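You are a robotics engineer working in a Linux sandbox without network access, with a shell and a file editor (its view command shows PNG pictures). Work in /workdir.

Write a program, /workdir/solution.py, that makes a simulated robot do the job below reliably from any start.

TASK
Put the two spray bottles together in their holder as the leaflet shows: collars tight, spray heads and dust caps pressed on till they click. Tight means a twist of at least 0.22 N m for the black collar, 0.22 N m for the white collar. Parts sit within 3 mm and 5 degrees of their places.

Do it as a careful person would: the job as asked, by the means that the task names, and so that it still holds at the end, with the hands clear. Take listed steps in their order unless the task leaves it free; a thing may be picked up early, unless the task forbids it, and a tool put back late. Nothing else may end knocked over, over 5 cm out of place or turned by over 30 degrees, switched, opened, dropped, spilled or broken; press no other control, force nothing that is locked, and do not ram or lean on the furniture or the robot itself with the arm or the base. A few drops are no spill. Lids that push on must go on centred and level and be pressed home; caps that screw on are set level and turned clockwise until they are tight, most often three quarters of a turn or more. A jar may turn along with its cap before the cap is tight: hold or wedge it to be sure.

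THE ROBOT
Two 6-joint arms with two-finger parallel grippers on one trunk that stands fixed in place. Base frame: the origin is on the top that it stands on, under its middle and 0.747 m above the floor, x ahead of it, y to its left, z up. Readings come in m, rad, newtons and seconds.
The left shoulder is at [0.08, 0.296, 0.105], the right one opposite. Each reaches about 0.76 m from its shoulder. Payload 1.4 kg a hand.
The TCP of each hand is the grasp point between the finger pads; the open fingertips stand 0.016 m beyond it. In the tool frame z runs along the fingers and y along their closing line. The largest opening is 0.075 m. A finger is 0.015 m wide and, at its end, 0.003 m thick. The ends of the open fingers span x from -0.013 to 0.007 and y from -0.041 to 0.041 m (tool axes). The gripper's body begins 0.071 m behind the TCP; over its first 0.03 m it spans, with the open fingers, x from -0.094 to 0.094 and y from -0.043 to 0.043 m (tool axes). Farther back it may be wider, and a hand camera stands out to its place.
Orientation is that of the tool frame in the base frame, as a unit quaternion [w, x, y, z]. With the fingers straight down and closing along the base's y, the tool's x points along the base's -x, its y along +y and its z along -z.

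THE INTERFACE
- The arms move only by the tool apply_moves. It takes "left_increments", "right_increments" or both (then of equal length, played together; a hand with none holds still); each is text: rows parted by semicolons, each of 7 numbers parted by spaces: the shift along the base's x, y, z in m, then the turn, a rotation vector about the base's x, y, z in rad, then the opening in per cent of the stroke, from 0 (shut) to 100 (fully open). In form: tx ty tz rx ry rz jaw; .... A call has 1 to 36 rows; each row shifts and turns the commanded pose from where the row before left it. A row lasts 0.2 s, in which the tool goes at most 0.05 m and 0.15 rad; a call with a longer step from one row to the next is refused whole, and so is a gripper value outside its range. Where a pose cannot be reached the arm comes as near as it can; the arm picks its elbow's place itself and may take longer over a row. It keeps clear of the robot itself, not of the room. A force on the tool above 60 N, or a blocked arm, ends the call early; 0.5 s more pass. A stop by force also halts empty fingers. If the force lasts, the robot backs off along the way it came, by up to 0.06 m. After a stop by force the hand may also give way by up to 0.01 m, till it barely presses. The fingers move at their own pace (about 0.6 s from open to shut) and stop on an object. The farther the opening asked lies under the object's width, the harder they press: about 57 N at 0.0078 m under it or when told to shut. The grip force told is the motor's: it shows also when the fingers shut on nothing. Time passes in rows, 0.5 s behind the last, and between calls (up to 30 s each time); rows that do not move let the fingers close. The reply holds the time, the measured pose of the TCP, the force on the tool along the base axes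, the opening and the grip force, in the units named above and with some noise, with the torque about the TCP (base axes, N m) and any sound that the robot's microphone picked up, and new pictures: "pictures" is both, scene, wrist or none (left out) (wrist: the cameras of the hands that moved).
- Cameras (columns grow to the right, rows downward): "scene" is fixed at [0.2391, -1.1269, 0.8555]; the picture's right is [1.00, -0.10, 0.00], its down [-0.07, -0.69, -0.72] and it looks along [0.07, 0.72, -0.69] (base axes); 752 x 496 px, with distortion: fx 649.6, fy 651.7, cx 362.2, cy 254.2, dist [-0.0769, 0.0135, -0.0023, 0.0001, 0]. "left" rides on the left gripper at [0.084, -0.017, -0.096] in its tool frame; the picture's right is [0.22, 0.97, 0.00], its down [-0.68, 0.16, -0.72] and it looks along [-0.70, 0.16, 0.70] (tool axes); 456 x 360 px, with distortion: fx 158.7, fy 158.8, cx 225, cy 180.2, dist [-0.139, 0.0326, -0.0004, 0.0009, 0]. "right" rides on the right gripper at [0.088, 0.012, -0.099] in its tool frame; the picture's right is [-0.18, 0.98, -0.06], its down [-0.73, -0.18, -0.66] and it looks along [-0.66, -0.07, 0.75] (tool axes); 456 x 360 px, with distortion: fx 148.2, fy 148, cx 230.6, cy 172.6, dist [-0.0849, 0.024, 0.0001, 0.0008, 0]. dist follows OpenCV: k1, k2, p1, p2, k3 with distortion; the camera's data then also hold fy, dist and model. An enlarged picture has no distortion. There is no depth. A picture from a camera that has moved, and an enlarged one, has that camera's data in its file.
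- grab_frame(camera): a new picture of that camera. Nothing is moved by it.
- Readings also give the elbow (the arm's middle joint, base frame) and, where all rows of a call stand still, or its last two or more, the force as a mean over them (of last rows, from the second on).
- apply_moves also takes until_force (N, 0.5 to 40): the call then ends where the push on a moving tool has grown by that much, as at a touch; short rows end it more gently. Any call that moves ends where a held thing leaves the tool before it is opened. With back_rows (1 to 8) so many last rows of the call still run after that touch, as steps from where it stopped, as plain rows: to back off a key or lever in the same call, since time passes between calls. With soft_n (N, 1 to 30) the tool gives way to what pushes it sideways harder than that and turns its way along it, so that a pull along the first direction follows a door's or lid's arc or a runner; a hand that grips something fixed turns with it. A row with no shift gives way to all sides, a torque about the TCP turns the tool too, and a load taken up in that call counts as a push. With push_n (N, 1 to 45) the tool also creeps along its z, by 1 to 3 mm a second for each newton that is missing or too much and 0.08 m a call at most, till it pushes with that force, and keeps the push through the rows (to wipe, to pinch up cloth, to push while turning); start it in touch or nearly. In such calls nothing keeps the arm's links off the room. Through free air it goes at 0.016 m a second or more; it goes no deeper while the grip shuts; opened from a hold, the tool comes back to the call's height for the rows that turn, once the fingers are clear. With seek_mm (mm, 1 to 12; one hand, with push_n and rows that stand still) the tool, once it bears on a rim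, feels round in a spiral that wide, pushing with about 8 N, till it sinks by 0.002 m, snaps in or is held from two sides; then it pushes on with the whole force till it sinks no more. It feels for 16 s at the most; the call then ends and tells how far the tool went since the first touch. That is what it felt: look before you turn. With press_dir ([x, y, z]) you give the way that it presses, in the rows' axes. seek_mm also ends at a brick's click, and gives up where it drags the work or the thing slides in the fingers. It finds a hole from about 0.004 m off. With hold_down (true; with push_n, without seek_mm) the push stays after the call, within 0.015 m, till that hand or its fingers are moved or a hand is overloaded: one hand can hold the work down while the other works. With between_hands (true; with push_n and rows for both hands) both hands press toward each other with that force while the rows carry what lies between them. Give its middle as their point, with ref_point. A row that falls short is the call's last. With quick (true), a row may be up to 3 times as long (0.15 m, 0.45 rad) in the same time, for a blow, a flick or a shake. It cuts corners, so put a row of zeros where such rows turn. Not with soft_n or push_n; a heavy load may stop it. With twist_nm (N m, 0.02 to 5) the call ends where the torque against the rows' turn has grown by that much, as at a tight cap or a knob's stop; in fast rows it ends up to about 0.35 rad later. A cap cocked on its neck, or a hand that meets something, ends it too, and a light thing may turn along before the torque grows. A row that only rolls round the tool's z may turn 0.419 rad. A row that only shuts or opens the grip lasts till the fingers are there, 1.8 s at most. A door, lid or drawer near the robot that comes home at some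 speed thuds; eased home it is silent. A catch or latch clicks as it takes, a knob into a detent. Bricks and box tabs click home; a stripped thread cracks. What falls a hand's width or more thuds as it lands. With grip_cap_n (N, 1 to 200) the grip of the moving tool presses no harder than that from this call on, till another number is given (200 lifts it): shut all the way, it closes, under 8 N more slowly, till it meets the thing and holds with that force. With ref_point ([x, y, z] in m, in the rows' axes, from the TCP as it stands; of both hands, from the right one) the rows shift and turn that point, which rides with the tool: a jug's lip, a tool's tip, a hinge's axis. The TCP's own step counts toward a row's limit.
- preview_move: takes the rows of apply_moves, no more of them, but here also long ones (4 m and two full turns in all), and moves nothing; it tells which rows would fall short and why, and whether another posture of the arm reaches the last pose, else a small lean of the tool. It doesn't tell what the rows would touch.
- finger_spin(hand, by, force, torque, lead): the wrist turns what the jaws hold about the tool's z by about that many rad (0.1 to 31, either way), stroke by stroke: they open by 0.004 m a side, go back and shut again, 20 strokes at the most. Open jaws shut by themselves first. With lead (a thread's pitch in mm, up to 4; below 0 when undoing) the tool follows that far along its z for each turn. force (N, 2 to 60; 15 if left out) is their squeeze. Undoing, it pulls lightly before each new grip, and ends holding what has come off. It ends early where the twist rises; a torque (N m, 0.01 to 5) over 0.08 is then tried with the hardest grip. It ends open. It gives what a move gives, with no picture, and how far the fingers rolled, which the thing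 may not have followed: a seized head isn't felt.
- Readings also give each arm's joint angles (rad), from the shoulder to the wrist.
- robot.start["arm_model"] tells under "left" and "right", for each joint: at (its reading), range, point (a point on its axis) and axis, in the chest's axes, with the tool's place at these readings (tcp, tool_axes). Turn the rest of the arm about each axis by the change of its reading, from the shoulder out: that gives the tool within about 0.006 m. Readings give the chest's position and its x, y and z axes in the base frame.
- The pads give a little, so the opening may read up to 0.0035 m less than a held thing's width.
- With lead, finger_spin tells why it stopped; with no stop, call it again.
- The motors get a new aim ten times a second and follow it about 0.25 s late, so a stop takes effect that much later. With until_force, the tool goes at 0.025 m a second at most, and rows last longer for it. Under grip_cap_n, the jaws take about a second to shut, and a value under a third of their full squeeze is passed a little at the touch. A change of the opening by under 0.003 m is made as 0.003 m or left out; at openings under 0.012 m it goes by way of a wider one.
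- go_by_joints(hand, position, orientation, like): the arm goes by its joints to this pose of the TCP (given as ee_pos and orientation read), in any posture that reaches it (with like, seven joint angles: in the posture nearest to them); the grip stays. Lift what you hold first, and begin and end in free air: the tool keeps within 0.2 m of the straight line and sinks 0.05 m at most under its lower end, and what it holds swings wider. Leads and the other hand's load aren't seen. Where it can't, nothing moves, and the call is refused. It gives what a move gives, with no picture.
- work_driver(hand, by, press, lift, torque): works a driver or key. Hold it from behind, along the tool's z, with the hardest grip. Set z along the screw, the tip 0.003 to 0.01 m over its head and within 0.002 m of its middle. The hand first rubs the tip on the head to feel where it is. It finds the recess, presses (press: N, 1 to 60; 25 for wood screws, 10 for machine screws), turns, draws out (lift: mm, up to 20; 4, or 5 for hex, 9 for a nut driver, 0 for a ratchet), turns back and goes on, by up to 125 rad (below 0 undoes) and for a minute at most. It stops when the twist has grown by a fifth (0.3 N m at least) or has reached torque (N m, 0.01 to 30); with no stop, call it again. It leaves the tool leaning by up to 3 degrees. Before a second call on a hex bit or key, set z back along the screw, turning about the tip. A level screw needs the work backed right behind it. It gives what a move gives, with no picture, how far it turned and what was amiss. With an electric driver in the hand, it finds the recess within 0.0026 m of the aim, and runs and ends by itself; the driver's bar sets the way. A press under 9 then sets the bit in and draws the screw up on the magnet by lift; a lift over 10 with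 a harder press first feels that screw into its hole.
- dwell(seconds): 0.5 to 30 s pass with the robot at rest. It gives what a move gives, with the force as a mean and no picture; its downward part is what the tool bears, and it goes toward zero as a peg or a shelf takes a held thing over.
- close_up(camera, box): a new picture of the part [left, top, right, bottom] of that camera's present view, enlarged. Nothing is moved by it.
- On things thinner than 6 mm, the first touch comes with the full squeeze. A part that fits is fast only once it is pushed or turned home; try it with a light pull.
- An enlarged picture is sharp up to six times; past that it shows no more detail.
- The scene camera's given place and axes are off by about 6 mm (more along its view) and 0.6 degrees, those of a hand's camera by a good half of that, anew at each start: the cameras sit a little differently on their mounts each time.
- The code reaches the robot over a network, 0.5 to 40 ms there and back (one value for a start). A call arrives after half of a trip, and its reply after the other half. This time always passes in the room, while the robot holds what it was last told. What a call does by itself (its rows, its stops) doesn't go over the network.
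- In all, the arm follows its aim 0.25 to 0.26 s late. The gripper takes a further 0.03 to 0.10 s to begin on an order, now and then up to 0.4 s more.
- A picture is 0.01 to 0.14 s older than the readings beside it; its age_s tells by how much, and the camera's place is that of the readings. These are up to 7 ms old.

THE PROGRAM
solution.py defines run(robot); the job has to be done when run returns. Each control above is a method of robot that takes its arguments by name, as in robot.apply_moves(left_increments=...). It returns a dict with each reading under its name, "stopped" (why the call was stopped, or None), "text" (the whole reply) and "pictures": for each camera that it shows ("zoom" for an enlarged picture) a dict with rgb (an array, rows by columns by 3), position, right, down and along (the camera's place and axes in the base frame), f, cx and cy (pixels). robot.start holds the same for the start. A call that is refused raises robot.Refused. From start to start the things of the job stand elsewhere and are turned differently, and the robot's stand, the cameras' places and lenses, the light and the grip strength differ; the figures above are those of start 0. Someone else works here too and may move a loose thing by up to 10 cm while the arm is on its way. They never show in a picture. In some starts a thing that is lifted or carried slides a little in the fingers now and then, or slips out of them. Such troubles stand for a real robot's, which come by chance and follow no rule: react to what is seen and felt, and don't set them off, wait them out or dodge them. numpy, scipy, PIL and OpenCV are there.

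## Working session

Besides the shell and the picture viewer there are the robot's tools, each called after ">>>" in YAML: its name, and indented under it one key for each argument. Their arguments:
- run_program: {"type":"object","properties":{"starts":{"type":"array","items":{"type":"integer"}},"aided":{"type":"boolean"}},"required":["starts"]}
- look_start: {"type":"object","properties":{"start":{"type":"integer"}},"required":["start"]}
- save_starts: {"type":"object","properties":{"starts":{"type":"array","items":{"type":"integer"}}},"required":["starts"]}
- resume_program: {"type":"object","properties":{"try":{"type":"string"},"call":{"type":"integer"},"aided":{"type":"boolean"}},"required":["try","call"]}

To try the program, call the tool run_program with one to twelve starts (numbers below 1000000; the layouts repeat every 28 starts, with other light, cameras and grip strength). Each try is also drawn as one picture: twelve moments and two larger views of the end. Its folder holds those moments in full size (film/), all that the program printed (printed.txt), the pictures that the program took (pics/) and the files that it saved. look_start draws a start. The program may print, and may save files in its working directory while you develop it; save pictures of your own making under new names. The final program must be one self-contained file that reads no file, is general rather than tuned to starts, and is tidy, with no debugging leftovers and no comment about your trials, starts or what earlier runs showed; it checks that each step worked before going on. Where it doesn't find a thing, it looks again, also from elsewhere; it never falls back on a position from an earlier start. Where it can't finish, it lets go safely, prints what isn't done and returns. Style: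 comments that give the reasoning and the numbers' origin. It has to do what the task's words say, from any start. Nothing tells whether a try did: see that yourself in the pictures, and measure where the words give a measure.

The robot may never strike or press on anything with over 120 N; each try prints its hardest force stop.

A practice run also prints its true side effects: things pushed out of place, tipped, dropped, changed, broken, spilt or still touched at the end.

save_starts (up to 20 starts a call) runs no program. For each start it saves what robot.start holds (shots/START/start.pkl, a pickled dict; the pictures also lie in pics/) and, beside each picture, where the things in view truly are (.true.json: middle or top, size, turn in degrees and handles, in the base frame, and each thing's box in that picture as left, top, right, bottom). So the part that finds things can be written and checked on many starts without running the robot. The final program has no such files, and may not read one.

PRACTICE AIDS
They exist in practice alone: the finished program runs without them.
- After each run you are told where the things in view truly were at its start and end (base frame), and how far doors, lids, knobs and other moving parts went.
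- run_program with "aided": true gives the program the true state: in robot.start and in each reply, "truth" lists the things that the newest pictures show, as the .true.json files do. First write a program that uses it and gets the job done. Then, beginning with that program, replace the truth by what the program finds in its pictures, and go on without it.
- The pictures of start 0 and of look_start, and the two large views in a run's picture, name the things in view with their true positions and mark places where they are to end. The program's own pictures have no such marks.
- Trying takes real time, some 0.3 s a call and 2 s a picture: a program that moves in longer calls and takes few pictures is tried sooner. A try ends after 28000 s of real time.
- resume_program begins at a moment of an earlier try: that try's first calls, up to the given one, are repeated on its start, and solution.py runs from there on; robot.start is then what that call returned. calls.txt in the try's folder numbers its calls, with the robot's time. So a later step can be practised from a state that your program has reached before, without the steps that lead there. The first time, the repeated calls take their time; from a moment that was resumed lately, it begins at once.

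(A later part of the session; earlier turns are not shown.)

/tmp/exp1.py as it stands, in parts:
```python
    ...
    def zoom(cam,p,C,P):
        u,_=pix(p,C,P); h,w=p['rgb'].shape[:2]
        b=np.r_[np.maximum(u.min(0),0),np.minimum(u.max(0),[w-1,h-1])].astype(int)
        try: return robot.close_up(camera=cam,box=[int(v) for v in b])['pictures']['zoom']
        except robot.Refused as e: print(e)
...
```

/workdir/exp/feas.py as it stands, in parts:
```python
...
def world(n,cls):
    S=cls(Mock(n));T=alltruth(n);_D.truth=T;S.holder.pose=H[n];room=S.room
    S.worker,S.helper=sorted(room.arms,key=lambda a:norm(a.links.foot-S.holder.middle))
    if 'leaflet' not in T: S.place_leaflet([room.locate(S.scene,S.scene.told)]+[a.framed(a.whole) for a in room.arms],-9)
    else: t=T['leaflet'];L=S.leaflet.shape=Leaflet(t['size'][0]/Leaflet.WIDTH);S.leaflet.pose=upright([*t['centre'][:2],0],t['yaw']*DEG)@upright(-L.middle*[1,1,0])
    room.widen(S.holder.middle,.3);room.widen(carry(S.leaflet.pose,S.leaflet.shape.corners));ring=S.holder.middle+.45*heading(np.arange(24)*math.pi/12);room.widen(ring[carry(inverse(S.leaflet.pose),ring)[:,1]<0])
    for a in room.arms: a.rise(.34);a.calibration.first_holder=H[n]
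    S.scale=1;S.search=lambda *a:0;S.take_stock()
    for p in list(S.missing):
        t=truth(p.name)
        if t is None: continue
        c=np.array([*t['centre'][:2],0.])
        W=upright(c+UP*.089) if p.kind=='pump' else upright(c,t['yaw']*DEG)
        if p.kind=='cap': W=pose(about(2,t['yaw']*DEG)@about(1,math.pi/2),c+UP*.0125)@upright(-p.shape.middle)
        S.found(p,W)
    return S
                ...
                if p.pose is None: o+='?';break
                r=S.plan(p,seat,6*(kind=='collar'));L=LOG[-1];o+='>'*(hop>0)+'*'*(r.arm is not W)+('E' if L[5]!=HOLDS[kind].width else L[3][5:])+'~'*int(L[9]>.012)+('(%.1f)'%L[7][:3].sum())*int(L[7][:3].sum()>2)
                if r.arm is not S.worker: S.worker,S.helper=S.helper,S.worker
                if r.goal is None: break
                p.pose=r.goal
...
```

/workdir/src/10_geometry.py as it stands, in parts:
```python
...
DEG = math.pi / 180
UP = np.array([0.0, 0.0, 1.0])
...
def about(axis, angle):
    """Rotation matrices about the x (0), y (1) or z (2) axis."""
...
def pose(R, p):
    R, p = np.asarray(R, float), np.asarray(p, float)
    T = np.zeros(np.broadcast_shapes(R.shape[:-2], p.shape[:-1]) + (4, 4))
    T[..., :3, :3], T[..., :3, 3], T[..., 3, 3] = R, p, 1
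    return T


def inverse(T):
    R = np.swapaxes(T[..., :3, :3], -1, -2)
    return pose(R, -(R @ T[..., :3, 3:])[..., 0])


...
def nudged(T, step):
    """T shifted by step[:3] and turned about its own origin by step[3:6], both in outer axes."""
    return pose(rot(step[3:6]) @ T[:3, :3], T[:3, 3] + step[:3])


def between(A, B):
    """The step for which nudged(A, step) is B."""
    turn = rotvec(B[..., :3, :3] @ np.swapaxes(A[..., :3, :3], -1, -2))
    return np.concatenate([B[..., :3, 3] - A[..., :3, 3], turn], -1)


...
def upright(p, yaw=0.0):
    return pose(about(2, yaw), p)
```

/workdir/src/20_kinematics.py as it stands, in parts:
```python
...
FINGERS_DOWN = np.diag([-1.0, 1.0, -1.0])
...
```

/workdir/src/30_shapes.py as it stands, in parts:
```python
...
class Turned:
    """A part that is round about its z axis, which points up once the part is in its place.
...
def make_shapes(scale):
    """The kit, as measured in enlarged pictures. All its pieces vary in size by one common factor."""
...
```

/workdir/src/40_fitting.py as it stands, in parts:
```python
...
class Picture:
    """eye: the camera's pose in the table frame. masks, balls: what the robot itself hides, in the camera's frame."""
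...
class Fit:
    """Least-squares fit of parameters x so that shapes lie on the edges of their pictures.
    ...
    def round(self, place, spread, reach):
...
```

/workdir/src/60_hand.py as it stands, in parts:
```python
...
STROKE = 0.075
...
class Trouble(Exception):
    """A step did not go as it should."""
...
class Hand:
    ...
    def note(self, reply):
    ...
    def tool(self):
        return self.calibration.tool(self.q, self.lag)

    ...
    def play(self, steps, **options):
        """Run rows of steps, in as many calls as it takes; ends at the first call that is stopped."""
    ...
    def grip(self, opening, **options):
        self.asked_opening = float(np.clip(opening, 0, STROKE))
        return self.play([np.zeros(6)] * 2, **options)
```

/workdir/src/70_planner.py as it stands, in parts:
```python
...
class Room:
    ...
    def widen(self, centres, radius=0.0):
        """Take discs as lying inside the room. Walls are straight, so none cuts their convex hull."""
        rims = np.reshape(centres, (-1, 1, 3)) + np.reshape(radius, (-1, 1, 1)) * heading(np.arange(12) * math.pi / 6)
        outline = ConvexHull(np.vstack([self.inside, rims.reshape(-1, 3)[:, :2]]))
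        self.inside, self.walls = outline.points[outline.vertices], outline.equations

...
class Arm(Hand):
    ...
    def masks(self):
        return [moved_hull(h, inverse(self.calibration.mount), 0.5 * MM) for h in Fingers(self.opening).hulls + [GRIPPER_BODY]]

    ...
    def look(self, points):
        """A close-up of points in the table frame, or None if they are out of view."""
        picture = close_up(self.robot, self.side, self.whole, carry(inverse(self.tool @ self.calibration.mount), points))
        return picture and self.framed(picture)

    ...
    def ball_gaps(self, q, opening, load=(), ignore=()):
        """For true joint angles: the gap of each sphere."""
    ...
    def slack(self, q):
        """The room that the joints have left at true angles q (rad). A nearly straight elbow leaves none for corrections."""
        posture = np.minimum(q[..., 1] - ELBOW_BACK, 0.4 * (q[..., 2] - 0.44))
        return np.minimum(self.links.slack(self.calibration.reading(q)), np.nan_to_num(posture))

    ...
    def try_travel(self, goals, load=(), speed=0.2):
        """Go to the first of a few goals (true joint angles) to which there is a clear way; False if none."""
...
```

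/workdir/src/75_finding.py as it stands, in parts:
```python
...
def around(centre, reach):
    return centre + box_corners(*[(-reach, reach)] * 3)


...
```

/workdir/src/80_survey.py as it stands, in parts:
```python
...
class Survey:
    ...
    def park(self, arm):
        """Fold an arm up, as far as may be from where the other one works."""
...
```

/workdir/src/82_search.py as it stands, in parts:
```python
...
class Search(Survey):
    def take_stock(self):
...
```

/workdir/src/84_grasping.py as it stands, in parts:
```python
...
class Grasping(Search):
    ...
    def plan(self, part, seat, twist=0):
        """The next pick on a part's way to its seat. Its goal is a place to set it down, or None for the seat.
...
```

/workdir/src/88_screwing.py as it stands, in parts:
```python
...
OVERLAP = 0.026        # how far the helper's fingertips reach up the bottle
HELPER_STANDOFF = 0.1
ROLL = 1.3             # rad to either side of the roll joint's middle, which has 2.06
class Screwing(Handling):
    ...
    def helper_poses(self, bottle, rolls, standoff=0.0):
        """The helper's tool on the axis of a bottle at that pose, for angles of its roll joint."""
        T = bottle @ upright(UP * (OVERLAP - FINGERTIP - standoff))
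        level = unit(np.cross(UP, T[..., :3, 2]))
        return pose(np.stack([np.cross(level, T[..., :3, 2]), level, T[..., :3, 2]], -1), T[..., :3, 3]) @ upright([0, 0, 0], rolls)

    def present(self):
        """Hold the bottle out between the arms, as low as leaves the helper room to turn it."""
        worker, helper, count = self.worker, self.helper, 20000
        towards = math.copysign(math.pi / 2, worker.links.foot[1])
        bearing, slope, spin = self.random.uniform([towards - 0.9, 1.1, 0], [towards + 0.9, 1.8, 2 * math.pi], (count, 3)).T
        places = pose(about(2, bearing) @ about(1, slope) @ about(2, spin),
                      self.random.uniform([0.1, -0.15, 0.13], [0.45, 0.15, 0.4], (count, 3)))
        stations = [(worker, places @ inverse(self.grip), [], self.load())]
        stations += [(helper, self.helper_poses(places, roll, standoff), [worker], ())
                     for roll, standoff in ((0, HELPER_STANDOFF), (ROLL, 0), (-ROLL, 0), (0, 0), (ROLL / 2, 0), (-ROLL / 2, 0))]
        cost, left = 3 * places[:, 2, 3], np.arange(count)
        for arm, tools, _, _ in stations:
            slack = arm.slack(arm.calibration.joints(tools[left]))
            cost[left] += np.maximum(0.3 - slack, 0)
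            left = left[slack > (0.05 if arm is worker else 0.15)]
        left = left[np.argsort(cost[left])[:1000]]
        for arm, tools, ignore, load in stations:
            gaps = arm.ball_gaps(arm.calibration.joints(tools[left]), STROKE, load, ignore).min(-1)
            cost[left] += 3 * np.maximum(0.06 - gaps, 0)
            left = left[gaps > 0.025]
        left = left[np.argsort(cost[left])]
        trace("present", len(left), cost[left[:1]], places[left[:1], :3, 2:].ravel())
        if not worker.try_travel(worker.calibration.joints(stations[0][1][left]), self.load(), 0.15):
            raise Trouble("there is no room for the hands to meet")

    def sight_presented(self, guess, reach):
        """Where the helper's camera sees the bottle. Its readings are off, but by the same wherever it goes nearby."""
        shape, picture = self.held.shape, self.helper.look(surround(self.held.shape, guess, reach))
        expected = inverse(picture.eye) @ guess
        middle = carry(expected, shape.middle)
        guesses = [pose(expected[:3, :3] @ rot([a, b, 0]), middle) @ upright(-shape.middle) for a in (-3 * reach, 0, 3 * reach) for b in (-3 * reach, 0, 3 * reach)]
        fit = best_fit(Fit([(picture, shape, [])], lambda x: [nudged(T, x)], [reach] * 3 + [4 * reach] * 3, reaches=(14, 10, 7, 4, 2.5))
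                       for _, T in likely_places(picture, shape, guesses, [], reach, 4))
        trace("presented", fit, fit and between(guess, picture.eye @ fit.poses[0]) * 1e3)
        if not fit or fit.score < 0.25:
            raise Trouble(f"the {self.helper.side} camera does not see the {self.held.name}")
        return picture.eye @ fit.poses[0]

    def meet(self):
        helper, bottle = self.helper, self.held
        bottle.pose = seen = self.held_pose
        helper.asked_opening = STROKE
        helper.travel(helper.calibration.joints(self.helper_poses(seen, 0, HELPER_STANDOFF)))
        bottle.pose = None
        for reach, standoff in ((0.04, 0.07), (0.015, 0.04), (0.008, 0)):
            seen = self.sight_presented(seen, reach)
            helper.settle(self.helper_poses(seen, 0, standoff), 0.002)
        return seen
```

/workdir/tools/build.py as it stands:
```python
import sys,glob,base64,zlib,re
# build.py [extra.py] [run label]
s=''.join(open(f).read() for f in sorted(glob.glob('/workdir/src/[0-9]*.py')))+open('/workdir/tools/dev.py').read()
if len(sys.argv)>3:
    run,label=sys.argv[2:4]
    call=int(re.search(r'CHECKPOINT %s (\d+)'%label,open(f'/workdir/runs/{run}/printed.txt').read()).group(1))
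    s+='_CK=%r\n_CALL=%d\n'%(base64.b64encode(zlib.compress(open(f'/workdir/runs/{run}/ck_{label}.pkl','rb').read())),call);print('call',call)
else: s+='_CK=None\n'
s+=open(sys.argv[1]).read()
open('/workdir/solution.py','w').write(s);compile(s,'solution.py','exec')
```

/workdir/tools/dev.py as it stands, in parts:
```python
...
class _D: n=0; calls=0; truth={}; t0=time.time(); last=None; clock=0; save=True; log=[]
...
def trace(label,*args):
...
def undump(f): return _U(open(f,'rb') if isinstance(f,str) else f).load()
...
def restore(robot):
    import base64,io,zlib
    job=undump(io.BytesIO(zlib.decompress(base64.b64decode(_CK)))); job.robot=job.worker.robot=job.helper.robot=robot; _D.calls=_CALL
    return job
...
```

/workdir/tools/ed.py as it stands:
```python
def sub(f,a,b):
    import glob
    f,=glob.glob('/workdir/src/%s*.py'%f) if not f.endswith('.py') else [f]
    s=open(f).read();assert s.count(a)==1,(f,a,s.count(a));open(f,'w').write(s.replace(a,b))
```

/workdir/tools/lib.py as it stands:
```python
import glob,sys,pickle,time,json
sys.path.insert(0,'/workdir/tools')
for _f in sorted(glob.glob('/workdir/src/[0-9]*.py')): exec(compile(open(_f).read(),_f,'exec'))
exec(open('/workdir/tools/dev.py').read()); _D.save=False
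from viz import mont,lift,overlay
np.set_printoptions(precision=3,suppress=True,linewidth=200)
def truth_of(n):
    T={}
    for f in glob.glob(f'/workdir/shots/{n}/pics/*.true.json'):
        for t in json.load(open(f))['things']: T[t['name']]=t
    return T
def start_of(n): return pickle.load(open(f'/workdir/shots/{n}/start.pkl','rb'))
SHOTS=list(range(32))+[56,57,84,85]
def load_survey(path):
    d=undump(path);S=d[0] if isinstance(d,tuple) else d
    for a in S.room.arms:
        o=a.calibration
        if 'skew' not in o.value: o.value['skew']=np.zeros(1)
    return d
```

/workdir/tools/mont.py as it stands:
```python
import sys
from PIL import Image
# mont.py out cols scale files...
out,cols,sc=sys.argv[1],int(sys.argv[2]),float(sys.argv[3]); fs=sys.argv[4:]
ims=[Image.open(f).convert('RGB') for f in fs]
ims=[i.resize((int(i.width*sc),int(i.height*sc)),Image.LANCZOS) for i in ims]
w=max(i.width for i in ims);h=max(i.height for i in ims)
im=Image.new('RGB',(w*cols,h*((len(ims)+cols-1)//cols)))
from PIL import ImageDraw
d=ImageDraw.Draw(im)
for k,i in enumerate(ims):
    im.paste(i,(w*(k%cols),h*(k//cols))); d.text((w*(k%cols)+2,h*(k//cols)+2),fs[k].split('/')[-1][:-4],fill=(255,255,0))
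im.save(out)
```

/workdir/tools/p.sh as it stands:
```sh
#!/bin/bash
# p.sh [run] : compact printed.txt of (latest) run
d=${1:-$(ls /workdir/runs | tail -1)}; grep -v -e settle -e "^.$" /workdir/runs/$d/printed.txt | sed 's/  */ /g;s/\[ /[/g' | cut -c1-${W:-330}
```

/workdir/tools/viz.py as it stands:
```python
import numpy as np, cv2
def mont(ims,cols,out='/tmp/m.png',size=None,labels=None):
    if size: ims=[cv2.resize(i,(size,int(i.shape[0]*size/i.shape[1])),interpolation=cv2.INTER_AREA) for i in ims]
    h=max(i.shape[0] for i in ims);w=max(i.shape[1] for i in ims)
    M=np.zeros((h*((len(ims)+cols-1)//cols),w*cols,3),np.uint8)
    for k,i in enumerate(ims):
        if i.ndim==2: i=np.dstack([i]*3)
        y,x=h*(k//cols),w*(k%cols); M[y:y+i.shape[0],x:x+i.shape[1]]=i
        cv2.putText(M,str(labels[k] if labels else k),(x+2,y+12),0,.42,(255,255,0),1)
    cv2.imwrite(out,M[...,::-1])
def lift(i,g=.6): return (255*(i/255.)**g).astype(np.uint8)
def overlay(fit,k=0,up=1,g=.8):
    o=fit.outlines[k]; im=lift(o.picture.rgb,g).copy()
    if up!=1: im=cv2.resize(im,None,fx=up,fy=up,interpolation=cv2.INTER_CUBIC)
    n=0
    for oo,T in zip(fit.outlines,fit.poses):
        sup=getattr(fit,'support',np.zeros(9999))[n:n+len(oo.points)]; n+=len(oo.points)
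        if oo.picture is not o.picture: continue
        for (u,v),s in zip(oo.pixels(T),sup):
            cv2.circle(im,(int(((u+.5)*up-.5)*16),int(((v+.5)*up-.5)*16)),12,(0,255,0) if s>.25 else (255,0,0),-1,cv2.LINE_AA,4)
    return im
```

```bash
cd /workdir && cat > exp/t4.py <<'E'
@guarded
def run(robot):
    S=restore(robot);w,h=S.worker,S.helper;_D.calls=439
    for a in (w,h): a.note(robot.start);a.aim=a.read;a.asked_opening=0
    R0=w.read
    def rd(l,r): w.note(r);h.note(r);trace(l,'q6 %.3f wroll %.3f tw %.2f %.2f'%(h.q[5],between(R0,w.read)[3:]@R0[:3,2],h.twist,w.twist),(w.force@R0[:3,:3]).round(1),w.opening*1e3)
    def pic(n):
        p=w.look(around(w.tool[:3,3]+w.tool[:3,2]*.01,.02));cv2.imwrite('w%02d.jpg'%n,(255*(p.rgb/255.)**.6).astype(np.uint8)[...,::-1])
    h.play([np.r_[0,0,0,h.aim[:3,2]*.05]]*22);pic(0)
    for i in range(1,21):
        r=h.play([np.r_[0,0,0,h.aim[:3,2]*.06],np.zeros(6),np.zeros(6)]);rd('',r)
        if i%4==0: pic(i)
    rd('open',h.grip(STROKE))
E
python tools/build.py exp/t4.py 028_start16 met
```

```text
call 354
```

>>> resume_program:
  try: "030_start16"
  call: 439

```text
start 16: the program ran to its end; ended at 534 s after 28 calls; force stops 0; side effects: mist vinegar collar is still touched; picture: runs/032_start16/film.png
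truly, at the start (base frame, m): amber glass bottle middle [0.348, -0.19, 0.038], turned -136.0 degrees; black spray pump middle [0.431, -0.286, 0.053], turned 117.0 degrees; blue glass bottle middle [0.171, -0.187, 0.038], turned -16.0 degrees; white spray pump middle [0.474, -0.322, 0.053], turned -52.0 degrees; black collar middle [0.073, -0.166, 0.004], turned -131.0 degrees; black spray head middle [0.33, -0.386, 0.001], turned -133.0 degrees; grey dust cap middle [0.494, -0.568, 0.006], turned -22.0 degrees; white spray head middle [0.44, -0.209, 0.001], turned 64.0 degrees; clear dust cap middle [0.131, -0.387, 0.006], turned -34.0 degrees; pump rack middle [0.452, -0.304, 0.037], turned -40.0 degrees; leaflet middle [0.455, -0.06, 0.122], turned -40.0 degrees
truly, at the end (base frame, m): amber glass bottle middle [0.334, -0.077, 0.364], turned 163.0 degrees; black spray pump middle [0.332, -0.093, 0.362], turned 174.0 degrees; blue glass bottle middle [0.292, -0.314, 0.046], turned -56.0 degrees; white spray pump middle [0.292, -0.314, 0.062], turned -52.0 degrees; black collar middle [0.328, -0.121, 0.36], turned -62.0 degrees; black spray head middle [0.33, -0.386, 0.001], turned -133.0 degrees; grey dust cap middle [0.494, -0.568, 0.006], turned -22.0 degrees; white collar middle [0.283, -0.213, 0.004], turned -60.0 degrees; white spray head middle [0.44, -0.209, 0.001], turned 64.0 degrees; clear dust cap middle [0.131, -0.387, 0.006], turned -34.0 degrees; leaflet middle [0.455, -0.06, 0.122], turned -40.0 degrees; pump rack middle [0.452, -0.304, 0.037], turned -40.0 degrees
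```

```bash
cd /workdir && W=130 tools/p.sh;python tools/mont.py /tmp/m.png 3 .9 runs/032_start16/w*.jpg
```

```text
#442 q6 0.005 wroll -0.017 tw -0.17 -0.11 [0. 2.2 -1.5] 25.800
#443 q6 0.059 wroll -0.022 tw -0.20 -0.21 [-0.1 2.4 -1.3] 25.800
#444 q6 0.102 wroll -0.029 tw -0.45 -0.41 [-0.1 2.9 -1.6] 26.200
#445 q6 0.158 wroll -0.040 tw -0.35 -0.33 [0.2 3.1 -1.6] 26.200
#447 q6 0.216 wroll -0.041 tw -0.28 -0.30 [0. 2.8 -1.4] 26.200
#448 q6 0.283 wroll -0.041 tw -0.21 -0.25 [0.3 2.2 -1.5] 26.200
#449 q6 0.353 wroll -0.041 tw -0.21 -0.19 [-0.2 2. -0.5] 25.800
#450 q6 0.423 wroll -0.040 tw -0.18 -0.21 [-0.1 1.7 -1.2] 25.500
#452 q6 0.470 wroll -0.042 tw -0.28 -0.28 [-0.4 2.1 -0.5] 25.500
#453 q6 0.512 wroll -0.053 tw -0.38 -0.38 [-0.2 2.8 -1.7] 25.500
#454 q6 0.564 wroll -0.064 tw -0.38 -0.44 [-0.2 3. -1. ] 25.500
#455 q6 0.626 wroll -0.066 tw -0.38 -0.38 [-0.6 3.3 -1.5] 25.800
#457 q6 0.685 wroll -0.068 tw -0.33 -0.36 [-0.5 2.6 -1.6] 25.800
#458 q6 0.751 wroll -0.067 tw -0.37 -0.40 [0.1 3. -1.9] 26.200
#459 q6 0.807 wroll -0.067 tw -0.31 -0.39 [0.2 2.7 -0.8] 26.200
#460 q6 0.883 wroll -0.066 tw -0.29 -0.31 [-0. 2.3 -1.5] 26.200
#462 q6 0.942 wroll -0.059 tw -0.23 -0.20 [0. 1.3 -1.5] 25.800
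#463 q6 1.018 wroll -0.050 tw -0.18 -0.20 [0.2 1.5 -1.1] 25.500
#464 q6 1.064 wroll -0.050 tw -0.29 -0.26 [-0.5 1.7 -0.8] 25.500
#465 q6 1.111 wroll -0.061 tw -0.39 -0.39 [-0.1 2.2 -1. ] 25.500
#467 open q6 1.161 wroll -0.041 tw -0.03 -0.08 [-0.1 1.3 -0.5] 25.500
real 60 cpu 1
 
```

View /tmp/m.png

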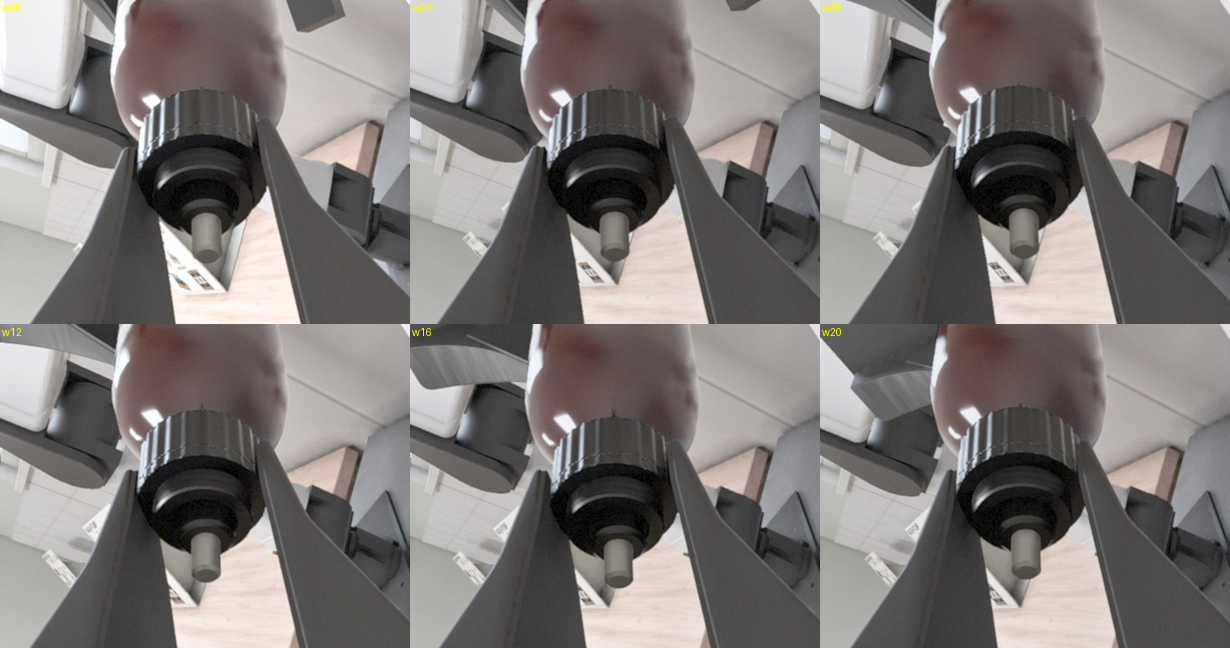

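```bash
cd /workdir
python - <<'E'
exec(open('/workdir/tools/ed.py').read())
s=open('/workdir/src/88_screwing.py').read()
a=s.index('    def present(self):');b=s.index('    def sight_presented')
s=s[:a]+'''    def meeting_cost(self, places):
        """For poses of the held bottle: low is good, as is room for both arms. Above 10 if they cannot meet there."""
        worker, helper = self.worker, self.helper
        stations = [(worker, places @ inverse(self.grip), 0.06, self.load())]
        stations += [(helper, self.helper_poses(places, roll, standoff), 0.14, ())    # more slack, as it may be uncalibrated
                     for roll, standoff in ((0, HELPER_STANDOFF), (ROLL, 0), (-ROLL, 0), (0, 0), (ROLL / 2, 0), (-ROLL / 2, 0))]
        joints = [arm.calibration.joints(tools) for arm, tools, _, _ in stations]
        spare = np.min([arm.slack(q) - least for (arm, _, least, _), q in zip(stations, joints)], 0)
        gap, able = np.full(len(places), -0.1), np.flatnonzero(spare > 0)[:400]
        gap[able] = np.min([arm.ball_gaps(q[able], STROKE, load, [worker]).min(-1)
                            for (arm, _, _, load), q in zip(stations, joints)], 0) - 0.025
        return 3 * places[:, 2, 3] + np.maximum(0.15 - spare, 0) + 8 * np.maximum(0.025 - gap, 0) + 10 * (gap < 0)

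    def present(self):
        """Hold the bottle out between the arms. The best of many random poses are varied to find better ones."""
        towards = math.copysign(math.pi / 2, self.worker.links.foot[1])
        best, spread = np.array([[0.25, 0, 0.3, towards, 1.5, 0]]), np.array([0.2, 0.2, 0.2, 1.2, 0.6, math.pi])
        for shrink in (1, 0.4, 0.2, 0.1):
            tried = np.vstack([best, self.random.choice(best, 8000) + shrink * self.random.uniform(-spread, spread, (8000, 6))])
            places = pose(about(2, tried[:, 3]) @ about(1, tried[:, 4]) @ about(2, tried[:, 5]), tried[:, :3])
            cost = self.meeting_cost(places)
            order = np.argsort(cost)[:30]
            best = tried[order]
        trace("present", cost[order[[0, -1]]], best[0])
        goals = self.worker.calibration.joints(places[order[cost[order] < 10][::10]] @ inverse(self.grip))
        if not self.worker.try_travel(goals, self.load(), 0.15):
            raise Trouble("there is no room for the hands to meet")

'''+s[b:]
open('/workdir/src/88_screwing.py','w').write(s)
sub('/workdir/exp/feas.py','S.take_stock()','S.take_stock();room.unseen=0')
sub('/workdir/exp/feas.py',"r=S.plan(p,seat,6*(kind=='collar'));L","r=S.plan(p,seat,6*(kind=='collar'))\n                if r is None: o+='DRAW';break\n                L")
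E
cat > exp/meet.py <<'E'
import sys;__name__='x';exec(open('/workdir/exp/feas.py').read())
L=[];trace=lambda l,*a:L.append(a) if l=='present' else 0
np.set_printoptions(precision=2)
for n in sorted(H)[int(sys.argv[1])::2]:
    S=world(n,Screwing);S.room.widen(S.worker.links.foot-[.1,0,0],.22);t0=time.time()
    for k,s in zip(S.kits,S.sockets): k['bottle'].pose=upright(s+UP*.008);k['pump'].pose=upright(s+UP*.098)
    try:
        S.park(S.helper);b=S.held=S.kits[0]['bottle'];b.pose=S.kits[0]['pump'].pose=None
        S.grip=inverse(pose(about(1,-float(sys.argv[2])*DEG)@FINGERS_DOWN,UP*.104));S.present();print(n,*L[-1],'%.0fs'%(time.time()-t0))
    except Trouble as t: print(n,t,L[-1])
E
(python exp/meet.py 0 12 > /tmp/a &  python exp/meet.py 1 12 >/tmp/b; wait; cat /tmp/a /tmp/b | sort -n)
```

```text
0 [0.59 0.67] [ 0.27 -0.1   0.16 -1.8   1.61 -0.04] 2s
1 [0.7  0.87] [ 0.27  0.01  0.19  1.55  1.52 -0.49] 2s
2 [0.85 1.47] [ 0.23 -0.08  0.19 -1.84  1.56  0.56] 2s
3 [ 1.28 10.9 ] [ 0.28  0.09  0.37  1.77  1.32 -2.27] 2s
4 [1.51 1.64] [ 0.31 -0.07  0.46 -1.74  1.55  2.7 ] 2s
6 [0.52 0.62] [ 0.24  0.08  0.16  1.72  1.54 -0.29] 3s
7 [0.74 1.25] [ 0.29 -0.01  0.17  1.4   1.55 -1.01] 2s
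8 [1.2  1.33] [ 0.23 -0.07  0.34 -1.79  1.42  1.25] 2s
9 [1.51 1.66] [ 0.31 -0.07  0.46 -1.74  1.55  2.7 ] 2s
10 [0.64 0.75] [ 0.26 -0.07  0.18 -1.55  1.52  0.97] 2s
11 [0.6  0.74] [ 0.24 -0.08  0.15 -1.73  1.56  0.43] 2s
12 [ 1.46 10.9 ] [ 0.32 -0.08  0.45 -1.68  1.57  2.21] 2s
13 [1.18 1.32] [ 0.26 -0.06  0.34 -1.67  1.46  1.09] 2s
14 [ 1.51 10.9 ] [ 0.32 -0.06  0.47 -1.66  1.57  2.47] 2s
17 [1.49 1.62] [ 0.34 -0.06  0.45 -1.71  1.46  3.05] 2s
18 [1.35 1.48] [ 0.27 -0.03  0.4  -1.67  1.76  2.21] 3s
19 [0.88 1.51] [ 0.23 -0.07  0.2  -1.73  1.51  1.24] 3s
20 [0.61 0.75] [ 0.25 -0.12  0.14 -1.85  1.58  0.5 ] 3s
21 [1.49 1.61] [ 0.34 -0.06  0.45 -1.71  1.46  3.05] 2s
22 [0.69 1.26] [ 0.2  -0.08  0.14 -1.68  1.58  0.48] 3s
23 [0.74 1.55] [ 0.22 -0.08  0.14 -1.63  1.54  0.81] 2s
24 [0.59 0.68] [ 0.29 -0.03  0.17 -1.59  1.53  1.81] 3s
25 [0.66 0.77] [ 0.26 -0.04  0.17 -1.62  1.51  0.77] 2s
26 [1.37 1.45] [ 0.32 -0.03  0.43 -1.6   1.64  1.95] 2s
27 [ 1.46 10.9 ] [ 0.32 -0.08  0.45 -1.68  1.57  2.21] 2s
```

```bash
cd /workdir && python - <<'E'
exec(open('/workdir/tools/ed.py').read())
s=open('/workdir/src/88_screwing.py').read()
a=s.index('    def present(self):');b=s.index('    def sight_presented')
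s=s[:a]+'''    def present(self):
        """Hold the bottle out, about level, between the arms. The best of many random postures are varied to find better ones."""
        worker, inward = self.worker, -np.sign(self.worker.links.foot[1])
        best, spread = np.array([[0.5 * inward, -0.2, 2.1, -0.3, 1.57 - inward, 0]]), np.array([0.7, 0.9, 0.9, 0.5, 0.5, 2])
        for shrink in (1, 0.4, 0.2, 0.1):
            change = shrink * self.random.uniform(-spread, spread, (8000, 6))
            change[:, 3] -= change[:, 1] + change[:, 2]    # so that the fourth spread is that of the tool's pitch
            tried = np.vstack([best, self.random.choice(best, len(change)) + change])
            tried = tried[worker.slack(tried) > 0.06]
            cost = self.meeting_cost(worker.calibration.stand @ worker.links.tool(tried) @ self.grip)
            order = np.argsort(cost)[:30]
            best = tried[order]
        trace("present", cost[order[[0, -1]]], best[0], worker.links.tool(best[0])[:3, 3])
        if not worker.try_travel(best[cost[order] < 10][::10], self.load(), 0.15):
            raise Trouble("there is no room for the hands to meet")

'''+s[b:]
open('/workdir/src/88_screwing.py','w').write(s)
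E
(python exp/meet.py 0 12 > /tmp/a &  python exp/meet.py 1 12 >/tmp/b; wait; cat /tmp/a /tmp/b | sort -n | sed 's/  */ /g')
```

```text
0 [0.77 0.86] [-0.16 -0.51 2.84 -0.66 0.19 1.32] [ 0.26 -0.16 0.19] 3s
1 [0.68 0.79] [-0.08 -0.3 2.7 -0.52 2.88 -1.46] [0.27 0.11 0.19] 3s
2 [1.15 1.22] [-0.23 -0.41 2.5 -0.54 0.13 1.84] [ 0.3 -0.18 0.29] 2s
3 [1.17 1.33] [ 0.22 -0.46 2.53 -0.81 2.97 -1.75] [0.29 0.18 0.3 ] 2s
4 [1.41 1.45] [-0.13 -0.3 1.87 0.26 0.18 1.82] [ 0.33 -0.16 0.41] 2s
6 [0.59 0.65] [ 0.1 -0.18 2.84 -1.04 2.95 -1.37] [0.28 0.15 0.16] 3s
7 [0.78 1.29] [-0.19 -0.05 2.47 -0.5 2.88 -1.33] [0.3 0.08 0.19] 2s
8 [1.22 1.32] [-0.18 -0.75 2.51 -0.46 0.16 1.37] [ 0.24 -0.16 0.32] 3s
9 [1.37 1.45] [-0.07 -0.22 1.93 -0.34 0.18 1.85] [ 0.34 -0.15 0.41] 2s
10 [0.7 0.76] [-0.09 -0.49 2.85 -0.62 0.19 1.23] [ 0.25 -0.15 0.18] 2s
11 [0.88 1.02] [-0.25 -0.54 2.63 0.14 0.13 1.09] [ 0.26 -0.18 0.21] 2s
12 [1.29 1.36] [-0.05 -0.13 1.89 -0.04 0.16 1.85] [ 0.36 -0.14 0.38] 2s
13 [1.15 1.29] [-0.11 -0.57 2.39 0.06 0.18 1.44] [ 0.26 -0.15 0.3 ] 3s
14 [1.2 1.26] [-0.28 -0.28 2.15 0.04 0.12 1.35] [ 0.34 -0.2 0.32] 2s
17 [1.24 1.32] [-0.24 -0.48 2.35 -0.15 0.13 1.75] [ 0.3 -0.18 0.33] 3s
18 [1.3 1.39] [-0.26 -0.72 2.44 0.06 0.13 1.69] [ 0.25 -0.17 0.32] 2s
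19 [1.21 1.34] [-0.25 -0.42 2.37 -0.38 0.1 1.72] [ 0.3 -0.19 0.32] 3s
20 [0.68 0.76] [ 0.13 0.15 2.26 -0.66 0.17 1.12] [ 0.36 -0.09 0.19] 3s
21 [1.31 1.37] [-0.07 -0.21 1.92 0.13 0.17 1.94] [ 0.35 -0.15 0.39] 2s
22 [1.22 1.28] [-0.19 -0.39 2.3 -0.66 0.16 1.71] [ 0.31 -0.17 0.35] 3s
23 [1.2 1.31] [-0.18 -0.27 1.74 0.55 0.18 0.69] [ 0.33 -0.18 0.38] 2s
24 [0.61 0.68] [-0.09 -0.33 2.85 -0.59 0.2 1.44] [ 0.26 -0.14 0.16] 2s
25 [0.81 1.35] [-0.11 -0.49 2.95 -0.79 0.22 1.42] [ 0.24 -0.15 0.17] 2s
26 [1.36 1.43] [-0.03 -0.27 1.91 -0.07 0.18 1.81] [ 0.33 -0.14 0.41] 2s
27 [1.39 1.44] [-0.01 0.03 1.69 -0.2 0.12 1.83] [ 0.39 -0.13 0.41] 2s
```

```bash
cd /workdir && python - <<'E'
exec(open('/workdir/tools/ed.py').read())
s=open('/workdir/src/88_screwing.py').read()
a=s.index('    def present(self):');b=s.index('    def sight_presented')
s=s[:a]+'''    def present(self):
        """Hold the bottle out, about level, between the arms. The best of many random poses are varied to find better ones."""
        towards = math.copysign(math.pi / 2, self.worker.links.foot[1])
        # x, y, z, then the axis' bearing and slope, and the turn about it.
        best, spread = np.array([[0.27, 0, 0.31, towards, math.pi / 2, 0]]), np.array([0.14, 0.15, 0.19, 0.5, 0.4, math.pi])
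        for shrink in (1, 0.3, 0.2, 0.1):
            tried = np.vstack([best, self.random.choice(best, 10000) + shrink * self.random.uniform(-spread, spread, (10000, 6))])
            places = pose(about(2, tried[:, 3]) @ about(1, tried[:, 4]) @ about(2, tried[:, 5]), tried[:, :3])
            cost = self.meeting_cost(places)
            order = np.argsort(cost)[:30]
            best = tried[order]
        trace("present", cost[order[[0, -1]]], best[0])
        goals = self.worker.calibration.joints(places[order] @ inverse(self.grip))[cost[order] < 10]
        if not self.worker.try_travel(goals[::10], self.load(), 0.15):
            raise Trouble("there is no room for the hands to meet")

'''+s[b:]
open('/workdir/src/88_screwing.py','w').write(s)
sub('88','HELPER_STANDOFF = 0.1','HELPER_STANDOFF = 0.07')
sub('88','[:400]','[:1000]')
sub('88','((0.04, 0.07), (0.015, 0.04), (0.008, 0))','((0.04, 0.045), (0.012, 0))')
E
(python exp/meet.py 0 12 > /tmp/a &  python exp/meet.py 1 12 >/tmp/b; wait; cat /tmp/a /tmp/b | sort -n | sed 's/  */ /g;s/\[ /[/g' | awk '{printf "%s %s z%s %s| ",$1,$2,$6,$NF}'); echo;(python exp/meet.py 0 50 > /tmp/a &  python exp/meet.py 1 -25 >/tmp/b; wait; cat /tmp/a /tmp/b | sed 's/  */ /g;s/\[ /[/g' | awk '{printf "%s %s z%s %s| ",$1,$2,$6,$NF}')
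```

```text
0 [0.53 z-0.07 6s| 1 [0.6 z0.18 6s| 2 [0.71 z0.19 5s| 3 [0.81 z0.2 5s| 4 [1.26 z0.35 4s| 6 [0.5 z0.16 6s| 7 [0.99 z0.28 4s| 8 [1.13 z0.32 5s| 9 [1.21 z0.34 5s| 10 [0.58 z0.18 5s| 11 [0.65 z0.19 6s| 12 [1.17 z0.33 5s| 13 [1.08 z0.3 5s| 14 [1.03 z0.31 5s| 17 [0.99 z0.24 5s| 18 [1.13 z-0.07 5s| 19 [0.78 z0.22 7s| 20 [0.54 z0.16 7s| 21 [0.76 z0.18 5s| 22 [0.83 z-0.07 5s| 23 [0.71 z0.16 5s| 24 [0.51 z0.16 6s| 25 [0.56 z0.16 7s| 26 [1.26 z0.01 5s| 27 [1.24 z0.35 6s| 
0 [0.46 z0.14 7s| 2 [0.53 z0.16 6s| 4 [0.61 z0.19 5s| 7 [0.77 z0.17 5s| 9 [0.49 z0.16 6s| 11 [0.44 z0.14 6s| 13 [0.52 z0.16 6s| 17 [0.47 z0.15 7s| 19 [0.52 z0.15 7s| 21 [0.43 z0.13 7s| 23 [0.48 z0.15 6s| 25 [0.54 z0.14 4s| 27 [0.53 z0.16 4s| 1 [0.52 z0.15 7s| 3 [0.95 z0.28 6s| 6 [0.44 z0.14 4s| 8 [1.07 z0.35 6s| 10 [0.54 z-0.06 6s| 12 [1.04 z0.3 6s| 14 [0.79 z0.24 5s| 18 [1.14 z0.37 5s| 20 [0.48 z0.15 6s| 22 [0.82 z0.2 6s| 24 [0.46 z0.15 6s| 26 [1.15 z0.35 6s| 
```

```bash
cd /workdir && ls runs/028_start16/pics | tail -16 | tr '\n' ' '; cat runs/028_start16/pics/$(ls runs/028_start16/pics | grep json | tail -1) | tr -d ' \n' | cut -c1-400; cat > /tmp/c.py <<'E'
exec(open('/workdir/tools/lib.py').read())
S=undump('runs/028_start16/ck_met.pkl');h=S.helper;C=h.calibration
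fs=sorted(glob.glob('runs/028_start16/pics/*zoom.png'))[-7:]
P=[]
for f in fs:
    d=json.load(open(f[:-3]+'json'));d['rgb']=cv2.imread(f)[...,::-1].copy();p=Picture(d)
    q=h.links.joints(p.told@inverse(C.told_mount));p.eye=C.tool(q)@C.mount;p.masks=h.masks();P.append(p)
b=make_shapes(1)['bottle'];pr=np.column_stack([b.profile*1e3,b.rings]);pr[1:3,2]=1
for r in (18.9,19.2,19.5,19.8):
  for z in (2,2.4,2.8):
    pr[1,0]=r;pr[2,1]=z;sh=Turned(S.scale,pr,b.drums*1e3,1.5)
    F=[Fit([(p,sh,[])],lambda x:[nudged(inverse(p.eye)@S.seen,x)],[.005]*3+[.03]*3,reaches=(10,7,4,2.5)) for p in P]
    print(r,z,np.mean([f.score for f in F]).round(3),end=' | ')
E
python /tmp/c.py
```

```text
382_zoom.json 382_zoom.png 384_zoom.json 384_zoom.png 386_zoom.json 386_zoom.png 389_zoom.json 389_zoom.png 398_zoom.json 398_zoom.png 406_zoom.json 406_zoom.png 413_zoom.json 413_zoom.png 417_zoom.json 417_zoom.png {"position":[0.2593,0.0665,0.3761],"right":[0.1206,0.182,-0.9759],"down":[0.8255,0.5277,0.2005],"along":[0.5514,-0.8297,-0.0867],"f":605.9,"cx":282.5,"cy":208.5,"age_s":0.045}
18.9 2 0.491 | 18.9 2.4 0.546 | 18.9 2.8 0.589 | 19.2 2 0.529 | 19.2 2.4 0.605 | 19.2 2.8 0.643 | 19.5 2 0.51 | 19.5 2.4 0.484 | 19.5 2.8 0.479 | 19.8 2 0.467 | 19.8 2.4 0.454 | 19.8 2.8 0.434 | 
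```

```bash
cd /workdir && sed -i 's/(18.9,19.2,19.5,19.8)/(19.0,19.1,19.2)/; s/(2,2.4,2.8)/(2.6,2.8,3.0,3.2)/' /tmp/c.py && python /tmp/c.py
```

```text
19.0 2.6 0.62 | 19.0 2.8 0.634 | 19.0 3.0 0.631 | 19.0 3.2 0.614 | 19.1 2.6 0.638 | 19.1 2.8 0.649 | 19.1 3.0 0.65 | 19.1 3.2 0.637 | 19.2 2.6 0.629 | 19.2 2.8 0.643 | 19.2 3.0 0.647 | 19.2 3.2 0.59 | 
```

```bash
cd /workdir && cat exp/e10.py | head -60; W=200 tools/p.sh 018_start8 | head -40
```

```text
def run(robot):
    robot=Spy(robot);job=restore(robot);h=job.hand;s=job.calibration.scale;P=job.P
    c,b,p=P['white collar'],P['blue glass bottle'],P['white spray pump'];t=P['white spray head'];n=t.name
    h.aim=h.read;h.grip(0,grip_cap_n=200)
    def T(dx,dy,dz): return shifted(t.seat,np.array([dx,dy,dz])*MM)@inverse(t.grip)
    for r in (0,1,2,3):
        for a in np.arange(8 if r else 1)*math.pi/4:
            fol(job,[loaded(job,T(r*math.cos(a),r*math.sin(a),0),-UP*3)],1);where(job,t,'r%d'%r);z=(h.tool@t.grip)[2,3]-t.seat[2,3]
            if z<-.0015: break
        if z<-.0015: break
    truths(job,n,p.name);inhand(job,t)
    W=h.tool;fol(job,[loaded(job,shifted(W,UP*z),0*UP) for z in (.002,.004,.006,.008)]);truths(job,n,p.name)
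    h.line(T(-1.5,1.5,2));settle(job,T(-1.5,1.5,2));where(job,t)
    r=h.play([np.zeros(6)]*3,push_n=10,seek_mm=4,press_dir=[0,0,-1]);where(job,t,'seek');truths(job,n,p.name);print(r['clock'])
    h.play([np.zeros(6)]*3);where(job,t,'rest');checkpoint(job,'seeked')
    W=h.tool;top=(W@t.grip)[:3,3]
    for f in (5,10,15,20,25,30,35,40):
        r=fol(job,[loaded(job,W,-UP*f,at=top)]);where(job,t,'f%d'%f)
        if 'heard' in r['text']: print({k:v for k,v in r.items() if not k.startswith(('left','right','text','chest'))});break
    truths(job,n,p.name);inhand(job,t)
    fol(job,[loaded(job,W,-UP*g,at=top) for g in np.linspace(f,0,4)]);release(job,t,.02);refit(job,t,.004,.004);truths(job,n,p.name);checkpoint(job,'headdone')
    print(' '*2000)
#602 at r0 [-1.17 1.34 0.13] axis [0.4 -0.18] F [0.4 -0.5 0.9] w 12.900 aim [-2.34 -0.54 -6.52 2.98 19.77 -0.4 ]
#603 at r1 [-1.3 0.94 -0.01] axis [0.54 -0.09] F [-0.6 -0.3 1.8] w 12.900 aim [-1.34 -0.56 -6.44 4.74 17.46 -0.35]
#604 at r1 [-1.02 1.44 0.09] axis [0.54 -0.1 ] F [-0.1 0.2 1. ] w 12.900 aim [-1.94 -0.48 -6.53 4.58 17.47 -0.35]
#605 at r1 [-1.12 1.46 -0.11] axis [0.54 -0.1 ] F [0.9 -1.1 2. ] w 12.900 aim [-2.55 -0.2 -6.32 4.54 17.46 -0.35]
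#606 at r1 [-1.12 1.46 -0.21] axis [0.54 -0.1 ] F [0.7 -1.2 0.5] w 12.900 aim [-3.25 -0.46 -6.2 4.65 17.44 -0.35]
#607 at r1 [-1.22 1.52 -0.21] axis [0.52 -0.1 ] F [0.5 -0.2 1. ] w 12.900 aim [-3.24 -0.33 -6.2 4.7 17.63 1.79]
#608 at r1 [-1.22 1.52 -0.21] axis [0.52 -0.1 ] F [0.8 -0.8 2. ] w 12.900 aim [-2.94 -1.01 -6.21 4.86 17.62 1.78]
#609 at r1 [-1.26 1.35 -0.21] axis [0.52 -0.12] F [-0.3 0.8 0.8] w 12.900 aim [-2.14 -0.89 -6.22 4.73 17.65 3.77]
#610 at r1 [-1.26 1.35 -0.21] axis [0.52 -0.12] F [0.1 -0.4 0.8] w 12.900 aim [-1.43 -0.62 -6.24 4.62 17.67 3.77]
#611 at r2 [-0.98 1.25 -0.21] axis [0.52 -0.11] F [-1.1 -0.4 1.1] w 12.900 aim [-0.54 -0.37 -6.26 4.54 17.69 1.79]
#612 at r2 [-0.92 1.34 -0.21] axis [0.52 -0.11] F [-0.7 0. 1.6] w 12.900 aim [-1.34 0.28 -6.25 4.22 17.71 1.79]
#613 at r2 [-1.12 1.44 -0.31] axis [0.52 -0.11] F [0.2 -0.7 2.2] w 12.900 aim [-2.56 0.75 -6.11 4.15 17.69 1.79]
#614 at r2 [-1.7 1.73 -0.1 ] axis [0.18 -0.08] F [1. -0.7 1.7] w 12.900 aim [-3.27 0.01 -6.19 4.83 23.61 1.71]
#615 at r2 [-1.49 1.35 -0.11] axis [0.19 0.01] F [0.4 0.6 1.3] w 12.900 aim [-3.94 -0.52 -6.18 7.03 23.44 3.87]
#616 at r2 [-1.26 1.22 -0.31] axis [0.19 0.02] F [-0.8 -0.4 2.3] w 12.900 aim [-3.45 -1.17 -5.99 7.35 23.42 3.87]
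#617 at r2 [-1.19 1.13 -0.34] axis [0.3 -0.1] F [-0.5 -0.3 1.4] w 12.900 aim [-2.13 -1.64 -6.03 5.28 21.6 3.72]
#618 at r2 [-1.04 1. -0.31] axis [0.52 -0.12] F [-0.6 0. 1.5] w 12.900 aim [-1.02 -1.3 -6.15 4.75 17.67 3.77]
#619 at r3 [-1.35 0.92 -0.28] axis [0.76 -0.13] F [-1. 0.5 -0.9] w 12.900 aim [0.66 -0.48 -6.29 4.15 13.55 1.68]
#620 at r3 [-0.99 1.57 -0.38] axis [0.75 -0.24] F [-0.2 0.1 0.4] w 12.900 aim [-0.63 0.74 -6.16 1.69 13.73 1.52]
#621 at r3 [-0.72 2.07 -0.81] axis [0.54 -0.1 ] F [1.3 -1. 3. ] w 12.900 aim [-2.96 1.1 -5.61 4.04 17.5 -0.35]
#622 at r3 [-1.91 2.13 -0.64] axis [0.3 0.01] F [0.8 0.3 2.3] w 12.900 aim [-3.78 0.39 -5.67 6.53 21.48 1.91]
#623 at r3 [-2.29 2.24 -0.84] axis [0.3 0. ] F [0.7 0.5 2.6] w 12.900 aim [-4.04 -0.81 -5.46 6.93 21.44 3.89]
#624 at r3 [-2.39 1.75 -0.74] axis [0.29 -0.1 ] F [-0.3 0.9 2. ] w 12.900 aim [-3.05 -2.33 -5.58 5.43 21.56 3.72]
#625 at r3 [-2.16 1.25 -0.61] axis [0.51 -0.22] F [-0.9 1.8 -0.5] w 12.900 aim [-1.22 -2.69 -5.83 3.24 17.76 3.6 ]
#626 at r3 [-1.83 1.02 -0.48] axis [0.75 -0.23] F [-1.2 0.2 -0.1] w 12.900 aim [0.39 -2.08 -6.07 2.74 13.64 1.51]
#627 TRUE [0.38, -0.378, 0.119] z[0.112, 0.127] yaw 151 tilt 1 TRUE [0.38, -0.378, 0.061] z[0.008, 0.113] yaw 63 tilt 0
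#628 inhand white spray head [f1 s0.69 sh0.48 su0.1] [-0.07 0.02 0.15 0.5 1.06 -0.14] axis [0.88 -0.23 57.29] mid [394.63 -376.58 115.07] TRUE [0.38, -0.378, 0.119] z[0.112, 0.127] yaw 151 tilt 1 w 12
#630 TRUE [0.378, -0.378, 0.125] z[0.118, 0.133] yaw 151 tilt 1 TRUE [0.378, -0.378, 0.067] z[0.014, 0.119] yaw 63 tilt 1
#635 at [-1.06 1.54 2.71] axis [0.14 -0.05] F [0. 0.1 -1.3] w 12.900 aim [2.58 -1.22 -0.46 -4.66 -14.96 8.27]
#636 >> apply_moves the right tool went since the first touch: [-0.0015, 0.0009, -0.0034] | heard: snap | stopped in row 3 (right hand): it sank and bears again, or is held from two sides; the command
#636 at seek [0.09 1.08 -5.19] axis [-1.78 0.45] F [0.41 0.06 5.13] w 12.900 aim [0. 0. 0. 0. 0. 0.]
#637 TRUE [0.381, -0.378, 0.115] z[0.107, 0.122] yaw 151 tilt 2 TRUE [0.381, -0.378, 0.061] z[0.008, 0.113] yaw 63 tilt 0
654.8
#638 at rest [0.19 1.08 -5.29] axis [-1.78 0.45] F [-0.32 0.3 -1.13] w 12.900 aim [-0.1 0. 0.1 0. 0. 0. ]
CHECKPOINT seeked 638 real 86
#639 at f5 [-0.75 1.44 -5.6 ] axis [-1.44 0.33] F [-0.12 -0.12 4.65] w 12.900 aim [-6.73 1.07 -10.61 9.45 45.3 -4.04]
#640 at f10 [-0.97 1.72 -6.06] axis [-1.55 0.32] F [0.86 -0.41 11.64] w 12.900 aim [-14.4 2.38 -20.34 21.17 98.66 -2.11]
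#641 at f15 [-1.29 2.11 -6.3 ] axis [-1.45 0.2 ] F [-0.44 -0.34 14.39] w 12.900 aim [-22.31 3.97 -29.77 30.76 148.21 -2.21]
#642 at f20 [-1.66 2.09 -6.57] axis [-1.22 0.18] F [-0.97 0.26 18.36] w 12.900 aim [-30.53 5.93 -38.6 42.2 195.64 -2.2 ]
#643 at f25 [-3.51 2.53 -10.55] axis [-0.32 -0.02] F [-0.32 0.08 22.36] w 12.900 aim [-37.72 7.55 -43.32 50.7 231.11 -0.39]
```

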